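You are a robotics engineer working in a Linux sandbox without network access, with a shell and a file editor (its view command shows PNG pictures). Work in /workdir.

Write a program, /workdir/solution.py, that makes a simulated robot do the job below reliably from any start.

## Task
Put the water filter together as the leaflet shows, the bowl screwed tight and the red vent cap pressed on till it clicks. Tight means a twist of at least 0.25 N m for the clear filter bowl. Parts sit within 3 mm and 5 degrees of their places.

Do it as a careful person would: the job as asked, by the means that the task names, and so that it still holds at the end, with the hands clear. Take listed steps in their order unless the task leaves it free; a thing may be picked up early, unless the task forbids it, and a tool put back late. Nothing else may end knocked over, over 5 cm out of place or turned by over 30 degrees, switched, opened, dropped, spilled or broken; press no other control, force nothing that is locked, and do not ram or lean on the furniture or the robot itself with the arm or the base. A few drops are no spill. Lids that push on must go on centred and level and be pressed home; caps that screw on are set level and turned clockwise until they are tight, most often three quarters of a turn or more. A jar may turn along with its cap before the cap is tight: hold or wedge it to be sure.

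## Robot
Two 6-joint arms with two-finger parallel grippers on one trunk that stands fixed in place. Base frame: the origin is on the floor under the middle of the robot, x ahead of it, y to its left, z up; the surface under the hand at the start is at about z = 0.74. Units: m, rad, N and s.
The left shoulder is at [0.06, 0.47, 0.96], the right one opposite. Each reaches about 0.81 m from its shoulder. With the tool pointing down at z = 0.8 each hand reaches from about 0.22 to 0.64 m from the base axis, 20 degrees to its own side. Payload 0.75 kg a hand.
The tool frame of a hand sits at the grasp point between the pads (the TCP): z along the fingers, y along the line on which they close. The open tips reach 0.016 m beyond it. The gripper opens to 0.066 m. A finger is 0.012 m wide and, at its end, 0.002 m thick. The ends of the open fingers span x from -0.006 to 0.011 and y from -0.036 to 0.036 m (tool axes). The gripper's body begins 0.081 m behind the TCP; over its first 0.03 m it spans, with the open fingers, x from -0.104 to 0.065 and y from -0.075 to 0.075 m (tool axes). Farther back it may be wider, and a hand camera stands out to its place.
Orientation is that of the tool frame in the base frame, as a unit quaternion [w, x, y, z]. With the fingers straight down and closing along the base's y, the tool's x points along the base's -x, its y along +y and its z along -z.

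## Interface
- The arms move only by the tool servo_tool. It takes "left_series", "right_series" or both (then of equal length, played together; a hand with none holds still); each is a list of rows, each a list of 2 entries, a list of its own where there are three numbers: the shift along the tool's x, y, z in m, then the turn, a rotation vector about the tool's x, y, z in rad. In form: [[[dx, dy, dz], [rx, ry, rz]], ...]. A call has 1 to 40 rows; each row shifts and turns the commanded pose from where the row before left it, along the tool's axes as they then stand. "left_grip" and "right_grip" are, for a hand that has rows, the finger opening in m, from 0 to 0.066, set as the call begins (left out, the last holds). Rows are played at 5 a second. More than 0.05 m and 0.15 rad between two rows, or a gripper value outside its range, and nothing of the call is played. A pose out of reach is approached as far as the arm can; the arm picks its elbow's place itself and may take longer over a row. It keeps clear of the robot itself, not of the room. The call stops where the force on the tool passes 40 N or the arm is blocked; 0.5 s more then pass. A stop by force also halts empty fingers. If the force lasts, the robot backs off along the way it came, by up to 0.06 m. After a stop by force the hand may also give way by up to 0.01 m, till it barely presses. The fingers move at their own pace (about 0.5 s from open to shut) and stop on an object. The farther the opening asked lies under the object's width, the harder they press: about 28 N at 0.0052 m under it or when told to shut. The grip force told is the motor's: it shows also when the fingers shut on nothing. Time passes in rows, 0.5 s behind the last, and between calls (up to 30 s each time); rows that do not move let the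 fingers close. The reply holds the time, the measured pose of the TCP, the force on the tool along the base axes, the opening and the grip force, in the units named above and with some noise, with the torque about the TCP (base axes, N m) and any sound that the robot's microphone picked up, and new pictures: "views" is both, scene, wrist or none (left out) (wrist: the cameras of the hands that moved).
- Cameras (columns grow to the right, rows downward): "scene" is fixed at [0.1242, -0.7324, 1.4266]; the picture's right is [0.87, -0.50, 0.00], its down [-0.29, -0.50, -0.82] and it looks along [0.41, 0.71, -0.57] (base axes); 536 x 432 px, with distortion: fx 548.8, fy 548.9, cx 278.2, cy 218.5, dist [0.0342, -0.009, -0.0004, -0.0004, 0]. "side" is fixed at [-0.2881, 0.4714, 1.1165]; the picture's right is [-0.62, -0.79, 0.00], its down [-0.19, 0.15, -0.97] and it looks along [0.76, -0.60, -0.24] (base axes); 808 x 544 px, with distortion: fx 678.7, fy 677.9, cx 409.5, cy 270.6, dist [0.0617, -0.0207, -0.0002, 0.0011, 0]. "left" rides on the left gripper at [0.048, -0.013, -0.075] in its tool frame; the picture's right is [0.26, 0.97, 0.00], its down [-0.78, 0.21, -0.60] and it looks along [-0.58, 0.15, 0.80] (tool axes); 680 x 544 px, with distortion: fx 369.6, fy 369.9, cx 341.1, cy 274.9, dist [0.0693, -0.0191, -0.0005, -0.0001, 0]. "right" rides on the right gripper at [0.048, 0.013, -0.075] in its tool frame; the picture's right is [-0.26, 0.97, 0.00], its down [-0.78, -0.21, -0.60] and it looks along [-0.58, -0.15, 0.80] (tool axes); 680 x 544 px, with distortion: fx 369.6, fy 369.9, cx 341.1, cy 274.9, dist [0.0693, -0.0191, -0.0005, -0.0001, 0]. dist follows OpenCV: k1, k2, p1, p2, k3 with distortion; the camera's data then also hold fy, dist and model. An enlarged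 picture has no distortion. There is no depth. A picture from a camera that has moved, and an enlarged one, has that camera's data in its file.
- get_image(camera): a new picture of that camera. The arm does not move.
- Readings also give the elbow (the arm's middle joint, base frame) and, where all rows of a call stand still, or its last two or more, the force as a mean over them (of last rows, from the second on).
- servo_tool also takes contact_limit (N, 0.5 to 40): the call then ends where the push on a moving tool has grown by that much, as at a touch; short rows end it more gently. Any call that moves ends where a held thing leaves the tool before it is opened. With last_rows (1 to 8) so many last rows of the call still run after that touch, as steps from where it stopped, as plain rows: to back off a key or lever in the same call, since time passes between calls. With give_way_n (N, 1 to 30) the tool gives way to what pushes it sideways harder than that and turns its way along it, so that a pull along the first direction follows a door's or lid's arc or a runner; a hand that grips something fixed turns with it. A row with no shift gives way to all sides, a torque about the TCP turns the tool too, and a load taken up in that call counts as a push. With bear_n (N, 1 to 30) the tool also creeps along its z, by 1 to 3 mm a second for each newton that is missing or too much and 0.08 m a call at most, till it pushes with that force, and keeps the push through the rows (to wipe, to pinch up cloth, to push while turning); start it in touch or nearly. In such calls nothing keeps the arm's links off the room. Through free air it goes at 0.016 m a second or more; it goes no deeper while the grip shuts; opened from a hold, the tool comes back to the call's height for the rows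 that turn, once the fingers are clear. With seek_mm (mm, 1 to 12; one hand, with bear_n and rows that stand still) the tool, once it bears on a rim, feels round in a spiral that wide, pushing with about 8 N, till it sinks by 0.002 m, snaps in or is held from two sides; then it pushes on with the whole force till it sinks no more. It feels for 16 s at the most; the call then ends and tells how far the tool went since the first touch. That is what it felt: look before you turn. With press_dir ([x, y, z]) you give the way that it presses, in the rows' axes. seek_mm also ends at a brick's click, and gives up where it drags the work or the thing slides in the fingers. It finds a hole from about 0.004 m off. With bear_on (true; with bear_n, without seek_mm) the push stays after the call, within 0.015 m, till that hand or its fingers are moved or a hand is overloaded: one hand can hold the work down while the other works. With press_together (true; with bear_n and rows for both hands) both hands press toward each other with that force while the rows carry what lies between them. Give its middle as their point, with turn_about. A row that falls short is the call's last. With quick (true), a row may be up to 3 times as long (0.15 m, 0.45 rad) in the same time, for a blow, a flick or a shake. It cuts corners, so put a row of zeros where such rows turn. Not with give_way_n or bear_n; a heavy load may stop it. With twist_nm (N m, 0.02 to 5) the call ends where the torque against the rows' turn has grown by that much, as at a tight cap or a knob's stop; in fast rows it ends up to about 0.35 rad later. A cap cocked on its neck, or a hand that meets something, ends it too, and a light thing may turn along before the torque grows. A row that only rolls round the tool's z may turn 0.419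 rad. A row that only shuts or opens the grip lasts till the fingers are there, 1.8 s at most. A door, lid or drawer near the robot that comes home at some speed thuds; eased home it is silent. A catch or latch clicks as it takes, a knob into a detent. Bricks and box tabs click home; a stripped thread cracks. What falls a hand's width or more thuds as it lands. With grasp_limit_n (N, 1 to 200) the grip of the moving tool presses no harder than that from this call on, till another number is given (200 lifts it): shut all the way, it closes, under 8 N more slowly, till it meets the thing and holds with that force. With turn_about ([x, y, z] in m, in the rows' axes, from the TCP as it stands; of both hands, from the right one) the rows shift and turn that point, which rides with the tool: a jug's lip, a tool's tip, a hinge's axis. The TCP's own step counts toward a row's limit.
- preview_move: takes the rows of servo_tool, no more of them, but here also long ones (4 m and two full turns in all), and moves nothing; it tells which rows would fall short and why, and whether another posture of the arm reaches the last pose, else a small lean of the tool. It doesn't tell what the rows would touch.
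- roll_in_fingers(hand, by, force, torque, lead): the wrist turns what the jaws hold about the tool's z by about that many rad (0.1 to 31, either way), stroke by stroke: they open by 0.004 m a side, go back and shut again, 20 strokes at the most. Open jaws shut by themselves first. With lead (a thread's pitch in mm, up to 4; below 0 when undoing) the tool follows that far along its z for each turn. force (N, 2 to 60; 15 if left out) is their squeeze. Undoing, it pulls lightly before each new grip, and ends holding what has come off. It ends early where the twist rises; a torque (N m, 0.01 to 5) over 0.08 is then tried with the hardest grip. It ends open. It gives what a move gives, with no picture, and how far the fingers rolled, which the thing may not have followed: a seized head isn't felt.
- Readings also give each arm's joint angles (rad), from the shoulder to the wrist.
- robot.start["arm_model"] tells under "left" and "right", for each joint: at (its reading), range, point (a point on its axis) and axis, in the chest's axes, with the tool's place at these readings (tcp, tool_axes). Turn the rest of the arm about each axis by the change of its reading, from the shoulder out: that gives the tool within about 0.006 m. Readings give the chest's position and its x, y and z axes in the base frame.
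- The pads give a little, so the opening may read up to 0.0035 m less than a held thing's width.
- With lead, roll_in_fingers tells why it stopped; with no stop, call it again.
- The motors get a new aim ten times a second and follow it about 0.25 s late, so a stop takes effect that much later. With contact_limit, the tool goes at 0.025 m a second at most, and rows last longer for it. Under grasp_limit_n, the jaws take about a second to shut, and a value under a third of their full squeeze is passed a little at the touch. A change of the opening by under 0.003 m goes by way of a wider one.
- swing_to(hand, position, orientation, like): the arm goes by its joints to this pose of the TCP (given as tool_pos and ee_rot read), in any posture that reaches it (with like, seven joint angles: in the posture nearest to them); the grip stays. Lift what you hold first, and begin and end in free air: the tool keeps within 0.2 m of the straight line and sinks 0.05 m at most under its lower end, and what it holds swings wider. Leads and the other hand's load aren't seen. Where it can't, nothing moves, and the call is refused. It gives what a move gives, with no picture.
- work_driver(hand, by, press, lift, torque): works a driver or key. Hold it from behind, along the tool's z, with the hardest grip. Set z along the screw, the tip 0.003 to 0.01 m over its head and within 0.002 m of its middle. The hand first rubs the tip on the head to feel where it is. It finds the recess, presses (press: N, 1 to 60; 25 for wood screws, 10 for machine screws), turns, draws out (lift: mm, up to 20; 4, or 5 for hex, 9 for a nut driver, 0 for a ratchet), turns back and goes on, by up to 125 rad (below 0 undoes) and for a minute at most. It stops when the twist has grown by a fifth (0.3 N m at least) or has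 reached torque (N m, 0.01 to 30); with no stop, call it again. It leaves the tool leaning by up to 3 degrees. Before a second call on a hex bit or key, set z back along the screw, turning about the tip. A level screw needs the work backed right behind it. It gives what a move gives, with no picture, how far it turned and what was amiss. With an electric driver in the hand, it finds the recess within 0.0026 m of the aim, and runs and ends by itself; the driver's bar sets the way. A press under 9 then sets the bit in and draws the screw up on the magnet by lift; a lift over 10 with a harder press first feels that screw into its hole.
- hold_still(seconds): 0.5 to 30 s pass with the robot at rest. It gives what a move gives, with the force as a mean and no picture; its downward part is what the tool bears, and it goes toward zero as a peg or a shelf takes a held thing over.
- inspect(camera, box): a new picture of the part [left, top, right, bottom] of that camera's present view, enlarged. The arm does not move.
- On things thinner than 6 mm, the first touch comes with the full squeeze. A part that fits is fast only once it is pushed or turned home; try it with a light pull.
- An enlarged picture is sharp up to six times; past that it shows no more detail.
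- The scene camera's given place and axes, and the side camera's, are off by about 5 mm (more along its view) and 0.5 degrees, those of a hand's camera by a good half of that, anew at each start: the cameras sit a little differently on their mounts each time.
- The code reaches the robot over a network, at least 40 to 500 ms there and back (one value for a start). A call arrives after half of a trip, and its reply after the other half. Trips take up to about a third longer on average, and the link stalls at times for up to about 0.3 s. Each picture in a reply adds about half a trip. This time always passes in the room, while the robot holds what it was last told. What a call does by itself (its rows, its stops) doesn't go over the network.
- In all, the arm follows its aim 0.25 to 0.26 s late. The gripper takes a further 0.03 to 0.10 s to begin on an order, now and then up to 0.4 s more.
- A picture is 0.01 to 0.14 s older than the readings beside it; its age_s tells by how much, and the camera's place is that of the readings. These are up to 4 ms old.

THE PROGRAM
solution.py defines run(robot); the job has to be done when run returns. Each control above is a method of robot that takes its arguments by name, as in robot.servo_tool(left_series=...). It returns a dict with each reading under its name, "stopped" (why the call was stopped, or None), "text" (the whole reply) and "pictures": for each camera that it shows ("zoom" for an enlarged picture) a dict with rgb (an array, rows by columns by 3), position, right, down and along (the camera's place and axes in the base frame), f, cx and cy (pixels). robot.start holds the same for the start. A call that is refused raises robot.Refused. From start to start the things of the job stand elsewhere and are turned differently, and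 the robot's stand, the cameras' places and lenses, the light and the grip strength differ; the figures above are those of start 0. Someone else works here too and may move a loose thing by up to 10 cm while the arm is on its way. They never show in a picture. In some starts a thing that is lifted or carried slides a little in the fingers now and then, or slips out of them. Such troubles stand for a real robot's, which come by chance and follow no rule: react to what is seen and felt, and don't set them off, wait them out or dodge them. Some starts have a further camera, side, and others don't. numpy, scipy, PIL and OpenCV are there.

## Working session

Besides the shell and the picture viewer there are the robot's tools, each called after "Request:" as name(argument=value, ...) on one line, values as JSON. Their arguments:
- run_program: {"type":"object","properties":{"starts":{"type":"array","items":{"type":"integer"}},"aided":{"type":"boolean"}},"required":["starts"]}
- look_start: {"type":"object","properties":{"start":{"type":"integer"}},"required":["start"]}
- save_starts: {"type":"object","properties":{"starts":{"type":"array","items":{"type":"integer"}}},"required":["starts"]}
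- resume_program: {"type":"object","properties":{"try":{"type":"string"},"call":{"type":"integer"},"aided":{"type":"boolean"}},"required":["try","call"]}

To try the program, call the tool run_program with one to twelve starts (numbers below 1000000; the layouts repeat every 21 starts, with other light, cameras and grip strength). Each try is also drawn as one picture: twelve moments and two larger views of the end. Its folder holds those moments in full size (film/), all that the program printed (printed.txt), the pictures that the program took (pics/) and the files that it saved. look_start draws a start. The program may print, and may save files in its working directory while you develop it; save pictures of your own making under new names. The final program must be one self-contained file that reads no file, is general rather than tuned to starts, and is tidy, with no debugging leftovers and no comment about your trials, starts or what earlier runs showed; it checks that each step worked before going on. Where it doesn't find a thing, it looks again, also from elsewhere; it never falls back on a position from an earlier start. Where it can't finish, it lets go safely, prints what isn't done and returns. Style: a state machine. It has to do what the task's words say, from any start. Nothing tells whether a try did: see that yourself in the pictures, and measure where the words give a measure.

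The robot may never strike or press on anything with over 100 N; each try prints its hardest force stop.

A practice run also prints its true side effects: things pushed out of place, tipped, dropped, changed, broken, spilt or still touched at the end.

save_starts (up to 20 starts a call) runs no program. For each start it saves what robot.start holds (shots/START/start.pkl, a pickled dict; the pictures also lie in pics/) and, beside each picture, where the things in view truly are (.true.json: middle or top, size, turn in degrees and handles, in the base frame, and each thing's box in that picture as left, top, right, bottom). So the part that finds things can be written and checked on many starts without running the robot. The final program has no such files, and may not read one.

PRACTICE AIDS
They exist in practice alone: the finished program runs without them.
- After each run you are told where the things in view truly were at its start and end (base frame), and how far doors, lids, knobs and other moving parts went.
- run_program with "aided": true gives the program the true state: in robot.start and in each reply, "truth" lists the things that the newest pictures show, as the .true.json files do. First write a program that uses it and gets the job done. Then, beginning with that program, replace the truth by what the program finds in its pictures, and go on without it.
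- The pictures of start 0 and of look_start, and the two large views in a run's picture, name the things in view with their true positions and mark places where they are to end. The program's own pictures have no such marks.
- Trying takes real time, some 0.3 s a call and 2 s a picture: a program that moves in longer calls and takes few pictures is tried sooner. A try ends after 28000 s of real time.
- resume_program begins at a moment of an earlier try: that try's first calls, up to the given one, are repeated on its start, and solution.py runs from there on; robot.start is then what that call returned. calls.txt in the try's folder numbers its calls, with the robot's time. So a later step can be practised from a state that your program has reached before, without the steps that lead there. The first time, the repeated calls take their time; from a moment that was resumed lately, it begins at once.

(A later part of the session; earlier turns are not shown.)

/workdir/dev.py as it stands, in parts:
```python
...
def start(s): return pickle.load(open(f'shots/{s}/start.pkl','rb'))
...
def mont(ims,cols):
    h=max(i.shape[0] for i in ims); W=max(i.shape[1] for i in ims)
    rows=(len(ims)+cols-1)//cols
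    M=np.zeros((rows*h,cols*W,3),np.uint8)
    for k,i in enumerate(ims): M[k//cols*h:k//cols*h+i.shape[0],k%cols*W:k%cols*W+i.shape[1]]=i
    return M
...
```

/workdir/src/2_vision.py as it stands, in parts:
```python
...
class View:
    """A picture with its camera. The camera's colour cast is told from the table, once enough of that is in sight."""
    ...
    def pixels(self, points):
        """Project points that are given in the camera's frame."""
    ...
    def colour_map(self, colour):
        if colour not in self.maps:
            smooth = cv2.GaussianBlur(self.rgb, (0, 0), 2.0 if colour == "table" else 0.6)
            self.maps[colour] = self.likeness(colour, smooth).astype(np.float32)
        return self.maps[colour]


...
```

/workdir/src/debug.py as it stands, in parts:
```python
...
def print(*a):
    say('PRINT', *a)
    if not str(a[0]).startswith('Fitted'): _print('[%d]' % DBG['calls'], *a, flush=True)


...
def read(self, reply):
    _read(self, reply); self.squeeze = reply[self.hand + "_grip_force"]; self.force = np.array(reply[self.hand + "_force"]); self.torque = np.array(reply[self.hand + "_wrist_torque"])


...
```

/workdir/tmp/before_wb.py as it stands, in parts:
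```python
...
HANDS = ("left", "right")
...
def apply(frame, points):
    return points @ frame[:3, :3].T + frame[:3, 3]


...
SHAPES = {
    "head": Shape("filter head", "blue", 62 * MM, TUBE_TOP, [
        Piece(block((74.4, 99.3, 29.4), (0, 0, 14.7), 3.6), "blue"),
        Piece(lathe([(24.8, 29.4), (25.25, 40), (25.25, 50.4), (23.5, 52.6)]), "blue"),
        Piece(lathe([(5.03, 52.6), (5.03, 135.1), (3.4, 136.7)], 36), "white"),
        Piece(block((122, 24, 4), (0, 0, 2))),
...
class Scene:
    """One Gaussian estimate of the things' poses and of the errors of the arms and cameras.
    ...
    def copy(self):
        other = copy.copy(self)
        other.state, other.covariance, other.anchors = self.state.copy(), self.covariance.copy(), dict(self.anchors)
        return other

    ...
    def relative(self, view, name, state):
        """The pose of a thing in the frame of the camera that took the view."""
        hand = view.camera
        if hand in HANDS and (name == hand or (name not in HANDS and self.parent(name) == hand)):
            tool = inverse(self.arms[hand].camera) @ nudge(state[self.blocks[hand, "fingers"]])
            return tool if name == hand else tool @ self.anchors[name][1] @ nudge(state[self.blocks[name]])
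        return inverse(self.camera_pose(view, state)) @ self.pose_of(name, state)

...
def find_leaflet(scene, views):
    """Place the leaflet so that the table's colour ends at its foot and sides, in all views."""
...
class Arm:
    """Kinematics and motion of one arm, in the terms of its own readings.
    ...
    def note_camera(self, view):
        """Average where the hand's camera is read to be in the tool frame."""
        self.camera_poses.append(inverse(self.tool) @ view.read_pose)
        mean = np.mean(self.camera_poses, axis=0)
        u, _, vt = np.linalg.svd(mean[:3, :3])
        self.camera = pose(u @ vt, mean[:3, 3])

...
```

```bash
cd /workdir && cat src/2_vision.py src/3_scene.py | tail -c +29501; cat src/4_arm.py
```

```text
# ---------------------------------------------------------------- the arms

def about_y(angle):
    c, s = np.cos(angle), np.sin(angle)
    return np.array([[c, 0, s], [0, 1, 0], [-s, 0, c]])


def about_z(angle):
    c, s = np.cos(angle), np.sin(angle)
    return np.array([[c, -s, 0], [s, c, 0], [0, 0, 1]])


def leaning(azimuth, lean):
    """The tool's orientation with level jaws, leaning from straight down toward an azimuth."""
    return about_z(azimuth) @ about_y(np.pi - lean)


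def heard_in(reply):
    return [line for line in reply.get("text", "").splitlines() if line.startswith("heard")]


class Arm:
    """Kinematics and motion of one arm, in the terms of its own readings.

    The joints are waist, shoulder, elbow, forearm roll, wrist pitch and tool roll.
    """

    REAL_JOINTS = [0, 1, 3, 4, 5, 6]
    LEVERS = np.array([0.6, 0.6, 0.45, 0.12, 0.2, 0.08])
    LAG = np.array([[-0.003, 0.0027, -0.016, -0.002, -0.005, -0.003], [0.0025, 0.0035, -0.002, 0.004, 0.002, 0.002]])
    SHOULDER_LAG_PER_REACH = np.array([-0.08, -0.02])
    STIFFNESS = np.array([43.0, 265.0, 227.0, 10.4, 37.0, 10.4])

    def __init__(self, robot, hand, sounds):
        self.robot, self.hand, self.sounds = robot, hand, sounds
        model = robot.start["arm_model"][hand]
        self.side = 1 if hand == "left" else -1
        self.signs = np.array([-self.side, 1, 1, -self.side, 1, -self.side])
        points = np.array(model["point"]) + robot.start["chest position"]
        self.shoulder = points[1]
        upper = points[3] - points[1]
        self.lengths = norm(upper), norm(points[5] - points[3]), norm(np.subtract(model["tcp"], model["point"][5]))
        self.crook = np.arccos(unit(upper)[2]) * np.sign(upper[:2] @ (points[5] - points[1])[:2]) - model["at"][1]
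        self.limits = np.sort(np.array(model["range"])[self.REAL_JOINTS] * self.signs[:, None], axis=1)
        self.read(robot.start)
        self.command, self.synced = self.tool, False
        self.bias = np.zeros(3)
        self.camera_poses = []

    def read(self, reply):
        w, x, y, z = reply[self.hand + "_ee_rot"]
        self.tool = pose(Rotation.from_quat([x, y, z, w]).as_matrix(), reply[self.hand + "_tool_pos"])
        self.opening = reply[self.hand + "_opening"]
        self.sounds += heard_in(reply)
        self.joints = self.refine(np.array(reply[self.hand + "_joint angles"])[self.REAL_JOINTS] * self.signs, self.tool)

    def note_camera(self, view):
        """Average where the hand's camera is read to be in the tool frame."""
        self.camera_poses.append(inverse(self.tool) @ view.read_pose)
        mean = np.mean(self.camera_poses, axis=0)
        u, _, vt = np.linalg.svd(mean[:3, :3])
        self.camera = pose(u @ vt, mean[:3, 3])

    def chain(self, joints):
        """The tool's pose, and a point on each joint's axis with its direction."""
        waist = about_z(joints[0])
        elbow = self.shoulder + self.lengths[0] * (waist @ about_y(joints[1] + self.crook))[:, 2]
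        forearm = waist @ about_y(joints[1] + joints[2]) @ about_z(joints[3])
        wrist = elbow + self.lengths[1] * forearm[:, 2]
        tool = forearm @ about_y(joints[4]) @ about_z(joints[5])
        points = np.array([self.shoulder, self.shoulder, elbow, wrist, wrist, wrist])
        axes = np.array([UP, waist[:, 1], waist[:, 1], forearm[:, 2], forearm[:, 1], tool[:, 2]])
        return pose(tool, wrist + self.lengths[2] * tool[:, 2]), points, axes

    def jacobian(self, joints):
        tool, points, axes = self.chain(joints)
        return tool, np.vstack([np.cross(axes, tool[:3, 3] - points).T, axes.T])

    def refine(self, joints, goal):
        """Joint angles close to the given ones that put the tool at the goal."""
        weight = np.array([1, 1, 1, 0.2, 0.2, 0.2])
        for _ in range(4):
            tool, jacobian = self.jacobian(joints)
            error = weight * np.append(goal[:3, 3] - tool[:3, 3], turn_vector(goal[:3, :3] @ tool[:3, :3].T))
            jacobian = jacobian * weight[:, None]
            joints = joints + np.linalg.solve(jacobian.T @ jacobian + 2e-4 * np.eye(6), jacobian.T @ error)
        return joints

    def stretch(self, goal):
        """How far the wrist is from the shoulder, as a share of the arm's length."""
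        return norm(goal[:3, 3] - self.lengths[2] * goal[:3, 2] - self.shoulder) / sum(self.lengths[:2])

    def solve(self, goal, near=None):
        """Joint angles for a tool pose; of the two wrist postures, the one nearer to the given angles."""
        upper, fore, hand = self.lengths
        reach = goal[:3, 3] - hand * goal[:3, 2] - self.shoulder
        distance = np.clip(norm(reach), 0.05, upper + fore - 1e-4)
        waist = np.arctan2(reach[1], reach[0])
        slant = np.arctan2(norm(reach[:2]), reach[2])
        first = slant - np.arccos((upper ** 2 + distance ** 2 - fore ** 2) / (2 * upper * distance))
        second = slant + np.arccos(np.clip((fore ** 2 + distance ** 2 - upper ** 2) / (2 * fore * distance), -1, 1))
        wrist = (about_z(waist) @ about_y(second)).T @ goal[:3, :3]
        options = []
        for sign in (1, -1):
            roll = np.arctan2(sign * wrist[1, 2], sign * wrist[0, 2])
            pitch = sign * np.arccos(np.clip(wrist[2, 2], -1, 1))
            rest = (about_z(roll) @ about_y(pitch)).T @ wrist
            shoulder = first - self.crook
            options.append(np.array([waist, shoulder, second - shoulder, roll, pitch, np.arctan2(rest[1, 0], rest[0, 0])]))
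        near = np.zeros(6) if near is None else near
        return min(options, key=lambda q: np.abs(q - near)[[3, 5]].sum() + 10 * (self.margin(q) < 0))

    def margin(self, joints):
        return float(min((joints - self.limits[:, 0]).min(), (self.limits[:, 1] - joints).min()))

    def path(self, first, last, step):
        """Joint angles along which the grasp point goes straight and the wrist turns evenly."""
        start, end = self.chain(first)[0], self.chain(last)[0]
        count = max(norm(end[:3, 3] - start[:3, 3]) / step, np.abs(last - first).max() / min(8 * step, 0.16),
                    norm(turn_vector(start[:3, :3].T @ end[:3, :3])) / min(6 * step, 0.11), 1)
        path = []
        for share in np.linspace(0, 1, int(np.ceil(count)) + 1)[1:]:
            joints = first + share * (last - first)
            for _ in range(3):
                tool, jacobian = self.jacobian(joints)
                error = start[:3, 3] + share * (end[:3, 3] - start[:3, 3]) - tool[:3, 3]
                joints[:3] += np.linalg.solve(jacobian[:3, :3].T @ jacobian[:3, :3] + 1e-3 * np.eye(3), jacobian[:3, :3].T @ error)
            path.append(joints)
        return path

    def sync(self):
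        """Make sure of the commanded pose, by swinging to where the tool already is."""
        joints = self.joints + self.lags(self.joints).mean(0)
        goal = self.chain(joints)[0]
        like = np.insert(joints * self.signs, 2, 0.0)
        try:
            self.read(self.robot.swing_to(hand=self.hand, position=goal[:3, 3].round(4).tolist(), like=like.tolist(),
                                          orientation=np.roll(Rotation.from_matrix(goal[:3, :3]).as_quat(), 1).tolist()))
        except self.robot.Refused:
            return
        self.command, self.synced = goal, True

    def play(self, commands, **options):
        """Send tool poses as rows, and keep track of the commanded pose."""
        rows, poses = [], []
        current = self.command
        for target in commands:
            step = inverse(current) @ target
            count = int(max(norm(step[:3, 3]) / 0.045, norm(turn_vector(step[:3, :3])) / 0.14)) + 1
            for left in range(count, 0, -1):
                step = inverse(current) @ target
                shift, vector = (step[:3, 3] / left).round(4), (turn_vector(step[:3, :3]) / left).round(4)
                rows.append([shift.tolist(), vector.tolist()])
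                current = current @ pose(turn(vector), shift)
                poses.append(current)
        for first in range(0, len(rows), 40):
            reply = self.robot.servo_tool(**{self.hand + "_series": rows[first:first + 40]}, **options)
            self.read(reply)
            self.command = poses[:first + 40][-1]
            if reply["stopped"] or "out of reach" in reply["text"]:
                self.command, self.synced = self.tool, False
                break
        return reply

    def lags(self, joints):
        """How far the aims must lie from the joints to keep them turning backward, and forward."""
        lags = self.LAG.copy()
        lags[:, 1] += self.SHOULDER_LAG_PER_REACH * norm((self.chain(joints)[1][3] - self.shoulder)[:2])
        return lags

    def follow(self, path, **options):
        """Move along joint angles, leading each joint by what its friction holds it back, then relax."""
        before, aims = self.joints, []
        forward, started = np.zeros(6, bool), np.zeros(6, bool)
        for joints in path:
            moving = np.abs(joints - before) * self.LEVERS > 0.15 * MM
            forward = np.where(moving, joints > before, forward)
            started |= moving
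            before = np.where(moving, joints, before)
            lags = self.lags(joints)
            aims.append(joints + np.where(started, np.where(forward, lags[1], lags[0]), lags.mean(0)))
        aims += [aims[-1], aims[-1], path[-1] + lags.mean(0)]
        return self.play([self.chain(aim)[0] for aim in aims], **options)

    def push(self, force, **options):
        """Press straight down, by aiming each joint beyond where it stands."""
        strained = -force * self.jacobian(self.joints)[1][2] / self.STIFFNESS
        lags = self.lags(self.joints)
        beyond = strained + (lags[1] - lags[0]) / 2 * np.clip(strained / 0.002, -1, 1)
        aims = [self.joints + lags.mean(0) + share * beyond for share in (0.5, 0.75, 1, 1, 1)]
        return self.play([self.chain(aim)[0] for aim in aims], **options)

    def give(self):
        """How far the tool turns about the vertical for each N m of twist."""
        return float((self.jacobian(self.joints)[1][5] ** 2 / self.STIFFNESS).sum())

    def grip(self, opening):
        return self.play([self.command] * 2, **{self.hand + "_grip": opening})
```

```bash
cd /workdir && cat src/5_room.py src/6_cell.py
```

```text
# ---------------------------------------------------------------- room to move

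def span(x, y, z):
    """The corners of a box, from its ranges in mm."""
    return MM * np.array([[a, b, c] for a in x for b in y for c in z], float)


@lru_cache(maxsize=None)
def hand_pieces(hand, opening_mm):
    """The hand in its tool frame: two fingers, then rails, camera, bracket and body."""
    camera = -13 if hand == "left" else 13
    boxes = [((-26, 26), (-75, 75), (-104, -77)), ((36, 66), (camera - 16, camera + 16), (-100, -72)),
             ((-106, -58), (-24, 24), (-150, -96)), ((-58, -30), (-14, 14), (-145, -112)),
             ((-34, 34), (-34, 34), (-228, -80))]
    return [Piece(finger(side, opening_mm * MM, True), "black") for side in (-1, 1)] + [Piece(span(*box)) for box in boxes]


@lru_cache(maxsize=None)
def skin(name):
    """Points all over the surface of a thing."""
    def wall(radius, low, high):
        return lathe([(radius, z) for z in np.linspace(low, high, 2 + int((high - low) / 9))], 8 + int(radius / 1.6))

    def grid(x, y, z):
        return MM * np.stack(np.meshgrid(x, y, z), -1).reshape(-1, 3)

    shape = SHAPES[name]
    if name == "leaflet":
        points = grid([0], np.linspace(-210, 210, 22), np.linspace(0, 265, 14))
        return points + points[:, 2:] * [LEAFLET_LEAN / shape.height, 0, 0]
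    if name == "head":
        return np.vstack([grid(np.linspace(-37, 37, 13), np.linspace(-50, 50, 17), [14, 29]), wall(25, 38, 53),
                          wall(5, 53, 137), grid([-60, -50, 50, 60], [-11, 0, 11], [5]),
                          grid([-6, 0, 6], [-91, -82, -73, -64, -55, 55, 64, 73, 82, 91], [12, 23])])
    if name == "bowl":
        return np.vstack([wall(29.6, 0, 108), wall(16, 108, 108), wall(4, 112, 118)])
    return wall(shape.radius / MM, 0, shape.height / MM)


PLATFORM_EDGE = np.array([[x, y, 0.83] for x in (0.14, 0.19) for y in np.arange(-0.34, 0.35, 0.03)])


def round_a_pipe(scene):
    """Whether the ring lies round one of the pipes that run from the head down into the table."""
    x, y, _ = apply(inverse(scene.pose_of("head")), scene.pose_of("ring")[:3, 3])
    return np.hypot(x, abs(y) - PIPE_FOOT) < 25 * MM


def gap_to(pieces, frame, points):
    """A lower bound on the distance from convex pieces at a pose to a set of points."""
    local = apply(inverse(frame), points[np.linalg.norm(points - frame[:3, 3], axis=1) < 0.28])
    if not len(local):
        return 0.05
    return min(float((local @ piece.planes[:, :3].T + piece.planes[:, 3]).max(1).min()) for piece in pieces)


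def lowest(pieces, frame):
    return min(float(apply(frame, piece.points)[:, 2].min()) for piece in pieces)


def gap_to_line(first, last, points):
    share = np.clip((points - first) @ (last - first) / norm(last - first) ** 2, 0, 1)
    return float(np.linalg.norm(points - first - share[:, None] * (last - first), axis=1).min())


class Room:
    """What one hand has to keep clear of, with what it may be carrying."""

    def __init__(self, scene, hand, opening, ignore=(), other_arm=True, floor=0.0):
        self.arm = scene.arms[hand]
        self.mishaps = [mishap[1:] for mishap in scene.mishaps if mishap[0] == hand]
        self.pieces = list(hand_pieces(hand, round(opening / MM)))
        clouds = [PLATFORM_EDGE]
        for name in set(scene.anchors) - set(ignore):
            if scene.parent(name) == hand:
                self.pieces.append(Piece(apply(scene.local(name), skin(name))))
            else:
                clouds.append(apply(scene.pose_of(name), skin(name)))
        self.points = np.vstack(clouds)
        self.above_floor = self.points[self.points[:, 2] > floor]
        self.other = next(arm for arm in scene.arms.values() if arm is not self.arm) if other_arm else None

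    def clearance(self, tool):
        """How far the hand and forearm stay from things. Fingers and load may come down to the floor."""
        joints = self.arm.chain(self.arm.solve(tool))[1]
        body = self.pieces[2:7]
        gaps = [gap_to(self.pieces[:2] + self.pieces[7:], tool, self.above_floor),
                gap_to(body, tool, self.points), lowest(body, tool) - TABLE_Z,
                gap_to_line(joints[2], joints[3], self.points) - 0.04]
        if self.other:
            other_tool, other_joints, _ = self.other.chain(self.other.joints)
            line = np.vstack([np.linspace(other_joints[2], other_joints[3], 8), np.linspace(other_joints[3], other_tool[:3, 3], 6)])
            gaps += [gap_to_line(joints[2], joints[3], line) - 0.11, gap_to_line(joints[3], tool[:3, 3], line) - 0.15]
        return min(gaps)


# ---------------------------------------------------------------- choosing a hold

@dataclass
class Hold:
    """How a part is taken: the point of the jaws that lies on its axis and how high up that is (mm),
    the leans to choose from (degrees), and the opening before and during the hold."""
    pad: tuple
    height: float
    leans: tuple
    opening: float
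    width: float


ANY_LEAN = (30, 35, 25, 40, 45, 50, 20, 15)
HOLDS = {
    "ring": Hold((6.5, 27.6, 15.5), 0, (45, 50, 40), 0.018, 0.003),
    "yellow": Hold((3.0, 0, 4.0), 28, ANY_LEAN, WIDE_OPEN, 0.042),
    "green": Hold((3.0, 0, 4.0), 19, ANY_LEAN, WIDE_OPEN, 0.042),
    "bowl": Hold((3.0, 0, 4.0), 48, (35, 40, 45, 30, 50, 25), WIDE_OPEN, 0.0575),
    "cap": Hold((4.0, 0, 11.0), 11, ANY_LEAN, 0.04, 0.017),
}

# Heights of a part's foot over the head's base: at home, and where it passes the top of the assembly.
SEATS = {"ring": BLOCK_TOP, "yellow": NECK_TOP, "green": NECK_TOP + 48 * MM, "bowl": 38.5 * MM, "cap": 146.9 * MM}
ENTRIES = {"ring": TUBE_TOP, "yellow": TUBE_TOP, "green": TUBE_TOP, "bowl": TUBE_TOP, "cap": 157 * MM}
THREAD_START, THREAD_PITCH = 47.5 * MM, 3 * MM
THREAD_LENGTH = 2 * np.pi * (THREAD_START - SEATS["bowl"]) / THREAD_PITCH
TIP_CLEARANCE = 3.0 * MM
FINGERTIP = MM * np.array([8.0, 0.0, 16.5])
PRESS_OPENINGS = {"ring": 0.053, "yellow": 0.028, "green": 0.028, "cap": 0.005}


def holding(name, foot, azimuth, lean, side):
    """The tool's pose when it holds a part that stands upright with its foot at a point."""
    hold = HOLDS[name]
    rotation = leaning(azimuth, lean)
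    pad = rotation @ (MM * np.array(hold.pad) * [1, side, 1])
    below = pad[2] - (finger(1, 0, False) @ rotation[2]).min()
    return pose(rotation, foot + max(hold.height * MM, below + TIP_CLEARANCE) * UP - pad)


def pressing(name, foot, azimuth, lean):
    """The tool's pose with the fingertips on top of a part, on either side of its axis."""
    rotation = leaning(azimuth, lean)
    return pose(rotation, foot + SHAPES[name].height * UP - rotation @ FINGERTIP)


def turning(foot, azimuth, lean):
    """The tool's pose with the bowl deep between the fingers, for turning it."""
    rotation = leaning(azimuth, lean)
    return pose(rotation, foot + 64 * MM * UP - rotation @ (MM * np.array([3.0, 0.0, -4.0])))


def sides_of(name):
    """The ring is taken by its wall, so that it stays round, and may then lie to either side."""
    return (1, -1) if HOLDS[name].pad[1] else (1,)


def backed(tool, distance, steep=False):
    """The tool drawn back along its fingers or, if steep, straight up."""
    return shifted(tool, distance * (UP if steep else -tool[:3, 2]))


def standing_off(name, tool, steep):
    """The pose from which a hand looks at a part before it comes down on it."""
    rise = TABLE_Z + SHAPES[name].height + 0.03 - tool[2, 3]
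    return backed(tool, max(rise, 0.045) if steep else max(rise / -tool[2, 2], 0.06), steep)


def strain(arm, tool):
    """How awkward a pose is for an arm; infinite if it is out of reach."""
    joints = arm.solve(tool)
    stretch = arm.stretch(tool)
    if stretch > 0.985 or arm.margin(joints) < 0.08:
        return np.inf
    return 4 * ramp(stretch, 0.93, 0.985) ** 2 + 3 * ramp(-abs(joints[4]), -0.3, -0.1) + 0.2 * abs(joints[3])


def crowding(clearance):
    return np.inf if clearance < 0.5 * MM else 6 * ramp(-clearance, -0.016, -0.0005) ** 2


def best_azimuth(room, poses_at, place, shunned=np.zeros(3)):
    """The cost and azimuth of the easiest way to go through some poses.

    Ways that have failed before cost more, and so do those along a shunned direction.
    """
    reach = place - room.arm.shoulder
    best = np.inf, None
    for offset in sorted(np.arange(-105, 106, 7.5) * DEG, key=abs):
        azimuth = np.arctan2(reach[1], reach[0]) + offset
        poses = poses_at(azimuth)
        cost = 0.6 * abs(offset) + abs(heading(azimuth) @ shunned) + max(strain(room.arm, tool) for tool in poses)
        cost += sum(0.3 + (abs(wrap(way - azimuth)) < 12 * DEG) for where, way in room.mishaps if norm(where - place) < 0.02)
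        if cost < best[0]:
            cost += crowding(min(room.clearance(tool) for tool in poses))
            best = min(best, (cost, azimuth), key=lambda option: option[0])
    return best


@dataclass
class Plan:
    """One carry of a part: to the head, or to a spot on the table."""
    cost: float
    name: str
    hand: str
    lean: float
    side: int
    pick_azimuth: float
    steep: bool
    place_azimuth: float
    spot: np.ndarray = None


NO_PLAN = Plan(np.inf, None, None, 0.0, 0, 0.0, False, 0.0)


def table_option(room, name, foot, lean, side):
    """The cost and azimuth of the easiest way to a part on the table, and whether that way is steep."""
    def option(steep):
        def poses_at(azimuth):
            tool = holding(name, foot, azimuth, lean, side)
            return [tool, backed(tool, 0.015, steep), backed(tool, 0.035, steep), standing_off(name, tool, steep), backed(tool, 0.03, True)]

        cost, azimuth = best_azimuth(room, poses_at, foot)
        return cost + steep, azimuth, steep

    along = option(False)
    return along if along[0] < 2.5 or lean > 41 * DEG else min(along, option(True), key=lambda way: way[0])


def head_option(room, name, head, lean, side):
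    def poses_at(azimuth):
        seated = holding(name, head + max(SEATS[name], NECK_TOP * (name == "ring")) * UP, azimuth, lean, side)
        return [seated, backed(seated, 0.04), holding(name, head + (ENTRIES[name] + 0.012) * UP, azimuth, lean, side)]

    return best_azimuth(room, poses_at, head)


def plan_direct(scene, name, foot):
    """The easiest way for one hand to take a part from a place on the table to the head."""
    plans = []
    head = scene.pose_of("head")[:3, 3]
    for hand in HANDS:
        room = Room(scene, hand, HOLDS[name].opening, [name], other_arm=False)
        floor = head[2] + (TUBE_TOP if name == "ring" else max(SEATS[name], NECK_TOP)) + 3 * MM
        over_head = Room(scene, hand, HOLDS[name].opening, [name], other_arm=False, floor=floor)
        for (rank, lean), side in product(enumerate(np.array(HOLDS[name].leans) * DEG), sides_of(name)):
            place_cost, place_azimuth = head_option(over_head, name, head, lean, side)
            if place_cost < np.inf:
                pick_cost, *pick = table_option(room, name, foot, lean, side)
                plans.append(Plan(0.2 * rank + pick_cost + 1.5 * place_cost, name, hand, lean, side, *pick, place_azimuth))
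    return min([NO_PLAN] + plans, key=lambda plan: plan.cost)


def free_spots(scene, name):
    """A few open places on the table that both hands reach, the most open first."""
    places = table_grid(0.02, (0.32, 0.47, -0.2, 0.21))
    others = np.vstack([apply(scene.pose_of(other), skin(other))[::3] for other in scene.anchors if other != name])
    openness = np.linalg.norm(places[:, None, :2] - others[:, :2], axis=2).min(1) - SHAPES[name].radius
    score = np.minimum(openness, 0.07) - 0.1 * np.linalg.norm(places[:, :2] - [0.39, 0.0], axis=1)
    spots = []
    while len(spots) < 4 and openness[score.argmax()] > 0.025 and score.max() > -1:
        spots.append(places[score.argmax()])
        score[np.linalg.norm(places - spots[-1], axis=1) < 0.07] = -1
    return spots


def table_holds(scene, name):
    """Every way to take a part off the table: the room, lean and side, with the table option for these."""
    foot = scene.pose_of(name)[:3, 3]
    holds = []
    for hand in HANDS:
        room = Room(scene, hand, HOLDS[name].opening, [name], other_arm=False)
        for lean, side in product(np.arange(65 if name == "bowl" else 50, 19, -5) * DEG, sides_of(name)):
            holds.append((room, lean, side, *table_option(room, name, foot, lean, side)))
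    return sorted(holds, key=lambda hold: hold[3])


def plan_relay(scene, name):
    """The easiest way to take a part to a free spot on the table, from which it can go on to the head."""
    best = NO_PLAN
    holds = table_holds(scene, name)
    for spot in free_spots(scene, name):
        onward = plan_direct(scene, name, spot).cost
        for room, lean, side, pick_cost, *pick in holds:
            if onward + pick_cost < best.cost:
                place_cost, place_azimuth, _ = table_option(room, name, spot, lean, side)
                plan = Plan(onward + pick_cost + place_cost, name, room.arm.hand, lean, side, *pick, place_azimuth, spot)
                best = min(best, plan, key=lambda option: option.cost)
    return best


def plan_carry(scene, name):
    """Plan to take a part to the head or, where that is awkward, first to a better spot."""
    direct = plan_direct(scene, name, scene.pose_of(name)[:3, 3])
    relay = plan_relay(scene, name) if direct.cost > 5 else NO_PLAN
    return relay if relay.cost + 3 < direct.cost else direct


def plan_next(scene, to_do):
    """Plan the next part's carry. First move a later part that it would shut in, or that is in its way."""
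    name = to_do[0]
    later = [other for other in to_do[1:] if other in scene.anchors]

    def near(first, second):
        return norm((scene.pose_of(first) - scene.pose_of(second))[:2, 3]) < 0.18

    afterward = scene.copy()
    afterward.put(name, pose(None, SEATS[name] * UP), ON_HEAD, "head")
    for other in later:
        if near(other, "head") and table_holds(afterward, other)[0][3] > table_holds(scene, other)[0][3] + 2.5:
            relay = plan_relay(scene, other)
            if relay.cost < np.inf:
                return relay
    plan = plan_carry(scene, name)
    for other in later:
        if plan.cost > 7 and (near(other, name) or near(other, "head")):
            without = scene.copy()
            without.forget(other)
            if plan_carry(without, name).cost < plan.cost - 3:
                relay = plan_relay(scene, other)
                if relay.cost < plan.cost + 2:
                    return relay
    return plan


def plan_press(scene, name):
    """The easiest way to press down a part that is on the head, with a finger on its high side if it is askew."""
    head = scene.pose_of("head")[:3, 3]
    axis = scene.pose_of(name)[:3, 2]
    floor = head[2] + max(SEATS[name] + SHAPES[name].height, NECK_TOP) + 3 * MM
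    plans = []
    for hand in HANDS:
        room = Room(scene, hand, PRESS_OPENINGS[name], [name], other_arm=False, floor=floor)
        for rank, lean in enumerate(np.array(ANY_LEAN) * DEG):
            feet = head + SEATS[name] * UP, scene.pose_of(name)[:3, 3] + 0.02 * UP
            cost, azimuth = best_azimuth(room, lambda azimuth: [pressing(name, foot, azimuth, lean) for foot in feet], head, 25 * axis)
            plans.append(Plan(cost + 0.2 * rank, name, hand, lean, 1, azimuth, True, azimuth))
    return min([NO_PLAN] + plans, key=lambda plan: plan.cost)


def plan_strokes(scene, lean_cost, longest):
    """The easiest long stroke round the bowl on its neck. The more upright the hand, the more twist its grip passes on."""
    foot = scene.pose_of("bowl")[:3, 3]
    best = NO_PLAN
    for hand in HANDS:
        room = Room(scene, hand, WIDE_OPEN, PARTS[:4], other_arm=False)
        reach = foot - room.arm.shoulder
        azimuths = np.arctan2(reach[1], reach[0]) + np.arange(40, -41, -5) * DEG
        for lean in np.arange(15, 56, 2.5) * DEG:
            tools = [turning(foot, azimuth, lean) for azimuth in azimuths]
            costs = np.array([strain(room.arm, tool) + crowding(room.clearance(tool)) for tool in tools])
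            for first, last in combinations(range(len(tools)), 2):
                angle = azimuths[first] - azimuths[last]
                cost = (1 + 0.6 * costs[first:last + 1].max() + lean_cost * lean) / min(angle, longest)
                plan = Plan(cost, "bowl", hand, lean, 1, azimuths[first], False, azimuths[last])
                best = min(best, plan, key=lambda option: option.cost)
    return best


# ---------------------------------------------------------------- looking and moving

class Trouble(Exception):
    """A step did not go as expected."""


class Cell:
    """The robot at its table: it looks, moves, and keeps the scene up to date."""

    def __init__(self, robot):
        self.robot = robot
        self.sounds = []
        self.arms = {hand: Arm(robot, hand, self.sounds) for hand in HANDS}
        self.scene = Scene(self.arms)
        self.casts = {}
        self.first_views = [self.view(camera, picture) for camera, picture in robot.start["pictures"].items()]
        for view in self.first_views:
            if view.camera in HANDS:
                self.scene.observe_fingers(view)
                self.casts[view.camera] = None  # A hand may start out with little of the table in sight.

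    def view(self, camera, picture):
        arm = self.arms.get(camera)
        view = View(camera, picture, arm and arm.joints, self.casts.get(camera))
        self.casts[camera] = view.cast
        if arm:
            arm.note_camera(view)
        return view

    def look(self, camera):
        if camera in HANDS:
            reply = self.arms[camera].play([self.arms[camera].command], views="wrist")
        else:
            reply = self.robot.get_image(camera=camera)
            self.sounds += heard_in(reply)
        return self.view(camera, reply["pictures"][camera])

    def close_up(self, camera, points):
        """An enlarged view of some points in the room, if they are in the camera's picture."""
        view = copy.copy(next(view for view in self.first_views if view.camera == camera))
        if camera in HANDS:
            view.joints, view.read_pose = self.arms[camera].joints, self.arms[camera].tool @ self.arms[camera].camera
        pixels = view.pixels(apply(inverse(self.scene.camera_pose(view)), points))
        if not view.contains(pixels).all():
            return None
        half = view.size / 2 * np.clip((np.ptp(pixels, axis=0) / view.size).max() + 0.04, 1 / 6, 1)
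        middle = np.clip((pixels.min(0) + pixels.max(0)) / 2, half, view.size - half)
        box = [int(edge) for edge in np.concatenate([middle - half, middle + half])]
        reply = self.robot.inspect(camera=camera, box=box)
        self.sounds += heard_in(reply)
        closer = View(camera, reply["pictures"]["zoom"], view.joints, view.cast)
        closer.white = view.white
        return closer

    def look_all(self):
        return [self.look(camera) for camera in self.casts]

    def move(self, hand, *goals, step=0.012, **options):
        """Take the tool straight through some true poses."""
        arm = self.arms[hand]
        path = [arm.joints]
        for goal in goals:
            path += path[-1:] + arm.path(path[-1], self.scene.reading_for(hand, goal, path[-1]), step)
        return arm.follow(path[2:], **options)

    def miss(self, hand, goal, point=(0.0, 0.0, 0.0)):
        """How far a point of the tool is from where it should be; height counts half."""
        tool = self.scene.pose_of(hand)
        shift = (apply(tool, np.array(point)) - apply(goal, np.array(point))) * [1, 1, 0.5]
        return max(norm(shift), 0.03 * norm(turn_vector(tool[:3, :3].T @ goal[:3, :3])))

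    def move_freely(self, hand, goal, **options):
        """Take the tool straight to a true pose, where nothing should hold it back."""
        if self.move(hand, goal, **options)["stopped"] or self.miss(hand, goal) > 0.008:
            raise Trouble("the %s hand is held back" % hand)

    def settle(self, hand, goal, tolerance, point=(0.0, 0.0, 0.0)):
        """Take the tool to a true pose in free air. Small corrections need a run-up from above."""
        arm = self.arms[hand]
        if not arm.synced:
            arm.sync()
        for leeway in MM * np.array([0.0, 0.0, 0.0, 0.2, 0.4, 0.8, 1.2, 1.6, 2.0, 2.5]):
            miss = self.miss(hand, goal, point)
            if miss < tolerance + leeway:
                return
            aim = shifted(goal, arm.bias)
            run_up = [shifted(aim, 7 * MM * UP)] if miss < 4 * MM else []
            if self.move(hand, *run_up, aim, step=np.clip(miss / 5, 0.003, 0.012))["stopped"]:
                raise Trouble("the %s hand was stopped on its way" % hand)
            error = apply(goal, np.array(point)) - apply(self.scene.pose_of(hand), np.array(point))
            arm.bias = np.clip(arm.bias + 0.5 * error, -5 * MM, 5 * MM)
        raise Trouble("the %s hand does not come to its place" % hand)

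    def routes(self, hand, goal):
        """Lists of poses by way of which the tool might go to a goal, the shortest first."""
        arm = self.arms[hand]
        start = self.scene.pose_of(hand)

        def raised(tool, height, back=0.0):
            inward = unit((arm.shoulder - tool[:3, 3]) * [1, 1, 0])
            tool = shifted(tool, max(height - tool[2, 3], 0.0) * UP + back * inward)
            while arm.stretch(tool) > 0.975:
                tool = shifted(tool, 0.004 * inward)
            return tool

        yield [goal]
        for back in (0.0, 0.06, 0.13):
            for height in (0.80, 0.85, 0.90, 0.94, 0.99, 1.04):
                first, last = raised(start, height, back), raised(goal, height, back)
                yield [first, goal]
                yield [last, goal]
                yield [first, last, goal]

    def travel(self, hand, goal, opening=None):
        """Take the tool to a true pose by a way that keeps clear of everything."""
        arm = self.arms[hand]
        if not arm.synced:
            arm.sync()
        room = Room(self.scene, hand, max(arm.opening, opening or 0.0))
        ends = [(tool[:3, 3], room.clearance(tool)) for tool in (self.scene.pose_of(hand), goal)]
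        best = -np.inf, None
        for route in self.routes(hand, goal):
            path, worst = [arm.joints], 0.0
            for target in route:
                path += arm.path(path[-1], self.scene.reading_for(hand, target, path[-1]), 0.015)
            for joints in path[1:-1]:
                tool = self.scene.tool_at(hand, joints)
                wanted = min([0.025] + [gap - MM + 0.2 * norm(tool[:3, 3] - place) for place, gap in ends])
                worst = min(worst, room.clearance(tool) - wanted, 0.99 - arm.stretch(arm.chain(joints)[0]))
                if worst < best[0]:
                    break
            best = max(best, (worst, route), key=lambda option: option[0])
            if worst == 0.0:
                break
        if best[0] < -0.02:
            raise Trouble("there is no free way for the %s hand" % hand)
        reply = self.move(hand, *best[1], step=0.03, **({} if opening is None else {hand + "_grip": opening}))
        arm.bias = np.zeros(3)
        if reply["stopped"] or self.miss(hand, goal) > 0.03:
            raise Trouble("the %s hand was stopped on its way" % hand)

    def sweep(self, hand, goals, **options):
        """Take the tool through close true poses without a pause."""
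        arm = self.arms[hand]
        path = [arm.joints]
        for goal in goals:
            path.append(self.scene.reading_for(hand, goal, path[-1]))
        return arm.follow(path[1:], **options)

    def park(self, hand):
        """Take a hand out of the way, to where its camera sees the table and, once it is found, the head."""
        side = self.arms[hand].side
        place = np.array([0.33, side * 0.33, 1.0])
        rotation = leaning(-side * 35 * DEG, 10 * DEG)
        if "head" in self.scene.anchors:
            head = self.scene.pose_of("head")[:3, 3]
            place -= max(0.24 - norm((head - place)[:2]), 0.0) * unit((head - place) * [1, 1, 0])
            rotation = leaning(np.arctan2(*(head - place)[1::-1]), 20 * DEG)
        away = inverse(pose(rotation, place)) @ self.scene.pose_of(hand)
        if norm(away[:3, 3]) > 0.03 or norm(turn_vector(away[:3, :3])) > 5 * DEG:
            self.travel(hand, pose(rotation, place), WIDE_OPEN)
```

```bash
cd /workdir && cat t9.py; cat m.py; ls shots/20048 shots/20048/pics; python3 - <<'E'
from PIL import Image
import glob
ims=[]
for s in (20048,20053):
    row=[Image.open(f).convert('RGB').resize((500,400)) for f in sorted(glob.glob(f'/workdir/shots/{s}/pics/*.png'))]
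    ims.append(row)
W=Image.new('RGB',(2000,800))
for j,row in enumerate(ims):
    for i,im in enumerate(row): W.paste(im,(500*i,400*j))
W.save('/workdir/tmp/a.png')
E
```

```text
from dev import *
import sys,time
exec(''.join(open(f).read() for f in sorted(glob.glob('src/[1-5]_*.py'))))
class R: pass
KEY=dict(ring='black',yellow='yellow',green='green',bowl='clear',cap='red')
for s in map(int,sys.argv[1:]):
    t0=time.time(); r=R(); r.start=start(s); arms={h:Arm(r,h,[]) for h in HANDS}; sc=Scene(arms); T=truth(s)
    V={c:View(c,p,arms[c].joints if c in arms else None) for c,p in r.start['pictures'].items()}; ok=''
    for h in HANDS: arms[h].note_camera(V[h]); ok+=str(int(sc.observe_fingers(V[h])>0))
    vs=[V[c] for c in ('scene','left','right')]
    find_leaflet(sc,vs); L=sc.pose_of('leaflet'); out='leaf %.3f %.3f %.0f'%(*apply(L,np.array([.0965,0,0]))[:2],np.arctan2(L[1,0],L[0,0])/DEG-90)
    for n in ('head',)+PARTS:
        if find_upright(sc,vs,n): out+=' '+n+''.join(str(int(sc.observe(v,n)>0)) for v in vs)
        else: out+=' '+n+'---'
    if 'head' in sc.anchors: H=sc.pose_of('head'); out+=' H %.3f %.3f %.0f'%(H[0,3],H[1,3],np.arctan2(H[1,0],H[0,0])/DEG)
    print(s,ok,out,'err',' '.join('%.0f'%(1e3*norm(sc.pose_of(n)[:2,3]-T[KEY[n]]['centre'][:2])) if n in sc.anchors else '-' for n in PARTS),'%.1fs'%(time.time()-t0),flush=True)
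import sys,glob,cv2,numpy as np
from dev import mont
run=sorted(glob.glob('runs/'+sys.argv[1]+'*'))[-1]; fs=[]
for pat in sys.argv[2:]:
    g=sorted(glob.glob(f'{run}/{pat}'))or sorted(glob.glob(f'{run}/d{pat}*.jpg'))
    fs+=g[:1] if '*' not in pat else g
ims=[]
for f in fs:
    im=cv2.imread(f)
    if f.endswith('png') and ('left' in f or 'right' in f): im=im[::-1,::-1].copy()
    k=(680 if len(fs)<=4 else 560 if len(fs)<=9 else 420)/im.shape[1]; im=cv2.resize(im,None,fx=k,fy=k,interpolation=cv2.INTER_AREA)
    cv2.putText(im,f.split('/')[-1],(4,im.shape[0]-6),0,.45,(0,255,255),1); ims.append(im)
cv2.imwrite('tmp/a.png',mont(ims,min(len(ims),2 if len(fs)<=4 else 3 if len(fs)<=9 else 4)))
shots/20048:
pics
start.pkl

shots/20048/pics:
000_left.json
000_left.png
000_left.true.json
000_right.json
000_right.png
000_right.true.json
000_scene.json
000_scene.png
000_scene.true.json
000_side.json
000_side.png
000_side.true.json
```

View /workdir/tmp/a.png

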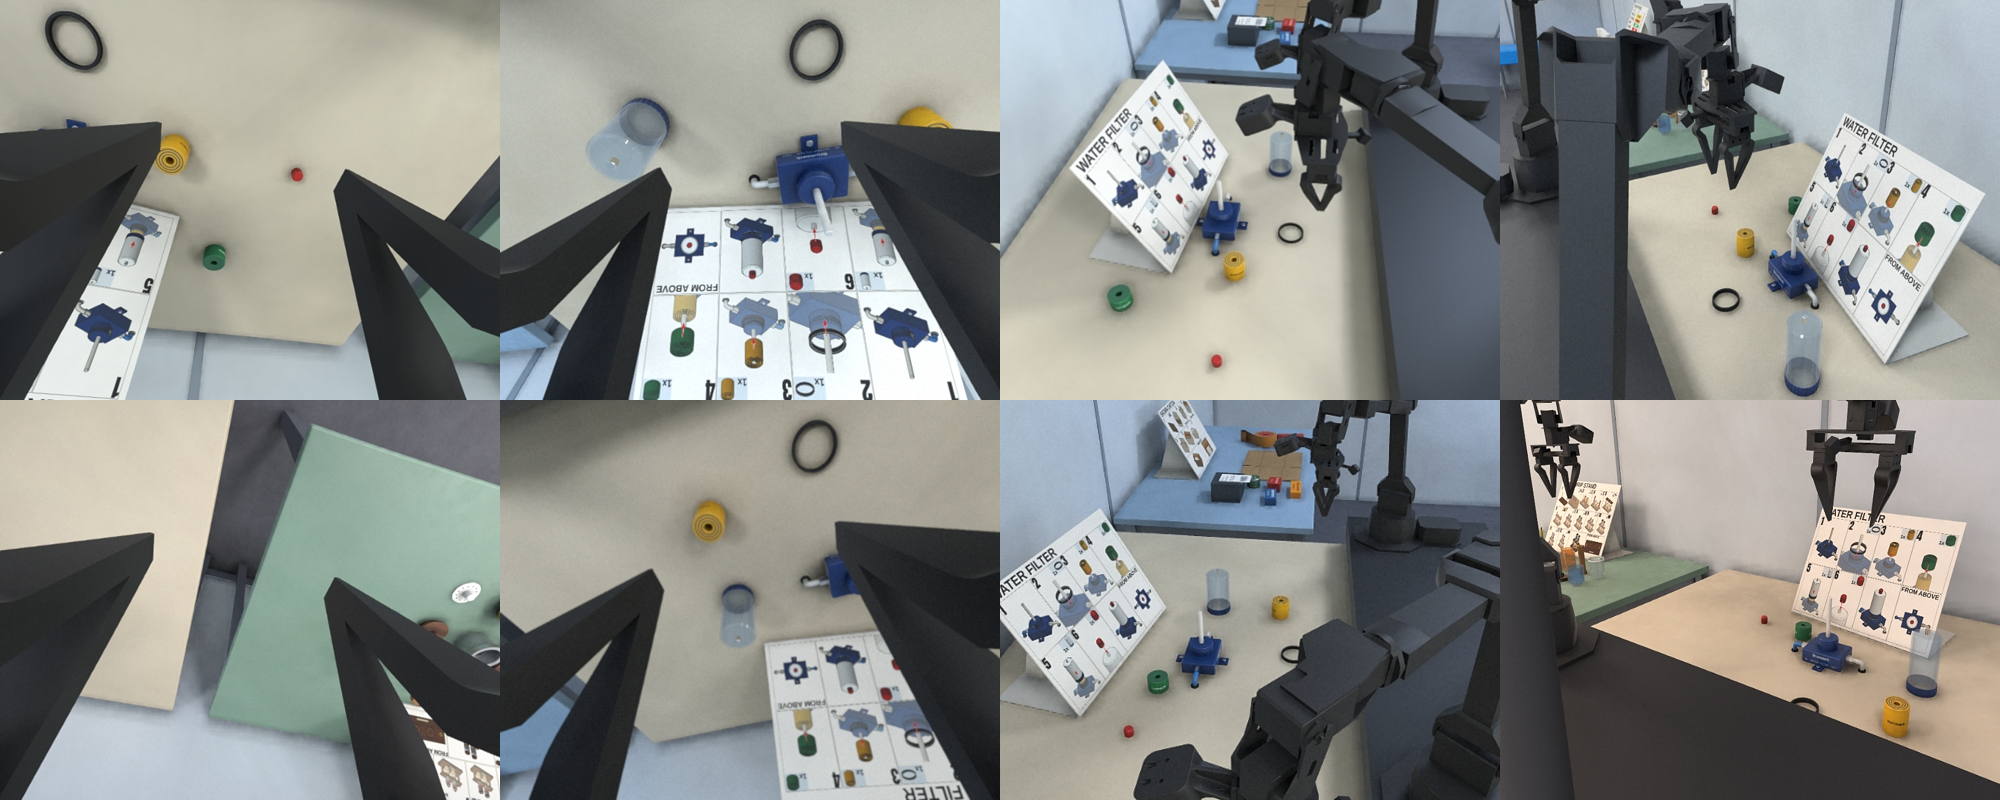

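```bash
cd /workdir && cat dev.py | head -40; python3 -c "
import json
for t in json.load(open('shots/20048/pics/000_scene.true.json')): print(t)
" 2>&1 | cut -c1-300 | head -20; cat > t17.py <<'E'
from dev import *
import sys,time
exec(''.join(open(f).read() for f in sorted(glob.glob('src/[1-5]_*.py'))))
class R: pass
ims=[]
for s in map(int,sys.argv[1:]):
    r=R(); r.start=start(s); arms={h:Arm(r,h,[]) for h in HANDS}; sc=Scene(arms)
    V={c:View(c,p,arms[c].joints if c in arms else None) for c,p in r.start['pictures'].items()}
    for h in HANDS: arms[h].note_camera(V[h])
    vs=[V[c] for c in ('scene','left','right')]
    find_leaflet(sc,vs)
    for v in vs:
        light=1-v.colour_map('black'); image=(2*v.colour_map('table')-1)*light
        im=np.clip(v.rgb[...,::-1]*0.5+np.stack([np.maximum(-image,0)*120,np.maximum(image,0)*120,0*image],-1),0,255).astype(np.uint8).copy()
        pts=v.pixels(apply(sc.relative(v,'leaflet',sc.state),SHAPES['leaflet'].pieces[0].points[[0,2,6,4]]))
        cv2.polylines(im,[pts.clip(-5000,5000).astype(np.int32)],True,(0,0,255),2)
        ims.append(cv2.resize(im,(600,480)))
cv2.imwrite('tmp/a.png',mont(ims,3))
E
OMP_NUM_THREADS=1 python3 t17.py 20048 20053
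```

```text
import json,pickle,glob,cv2,numpy as np
np.set_printoptions(precision=4,suppress=True,linewidth=170)
def loadpic(path):
    p=json.load(open(path[:-4]+'.json'))
    p={k:(np.array(v) if isinstance(v,list) else v) for k,v in p.items()}
    p['rgb']=cv2.imread(path)[:,:,::-1].copy()
    return p
def start(s): return pickle.load(open(f'shots/{s}/start.pkl','rb'))
def truth(s):
    T={}
    for f in glob.glob(f'shots/{s}/pics/*.true.json'):
        for t in json.load(open(f))['things']: T[t['name'].split()[0]]=t
    return T
def mont(ims,cols):
    h=max(i.shape[0] for i in ims); W=max(i.shape[1] for i in ims)
    rows=(len(ims)+cols-1)//cols
    M=np.zeros((rows*h,cols*W,3),np.uint8)
    for k,i in enumerate(ims): M[k//cols*h:k//cols*h+i.shape[0],k%cols*W:k%cols*W+i.shape[1]]=i
    return M
from scipy.spatial.transform import Rotation as Rot
def Rq(q): return Rot.from_quat([q[1],q[2],q[3],q[0]]).as_matrix()
def fk(m,q,jac=False):
    R=np.eye(3); t=np.zeros(3); ax=[];pt=[]
    for i in range(7):
        if i==2: continue
        a=np.array(m['axis'][i]); a=a/np.linalg.norm(a); p=np.array(m['point'][i])
        ax.append(R@a); pt.append(R@p+t)
        Ri=Rot.from_rotvec(a*(q[i]-m['at'][i])).as_matrix(); t=R@(p-Ri@p)+t; R=R@Ri
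    P=R@np.array(m['tcp'])+t; Rt=R@np.array(m['tool_axes']).T
    J=np.array([np.r_[np.cross(a,P-p),a] for a,p in zip(ax,pt)]).T
    return (P+[0,0,.96],Rt,J) if jac else (P+[0,0,.96],Rt)
def ik(m,p,R,q):
    q=np.array(q,float); I=[0,1,3,4,5,6]
    for _ in range(30):
        P,Rt,J=fk(m,q,True); e=np.r_[p-P,Rot.from_matrix(R@Rt.T).as_rotvec()]
        q[I]+=np.linalg.solve(J.T@J+1e-7*np.eye(6),J.T@e)
    return q
time_s
things
```

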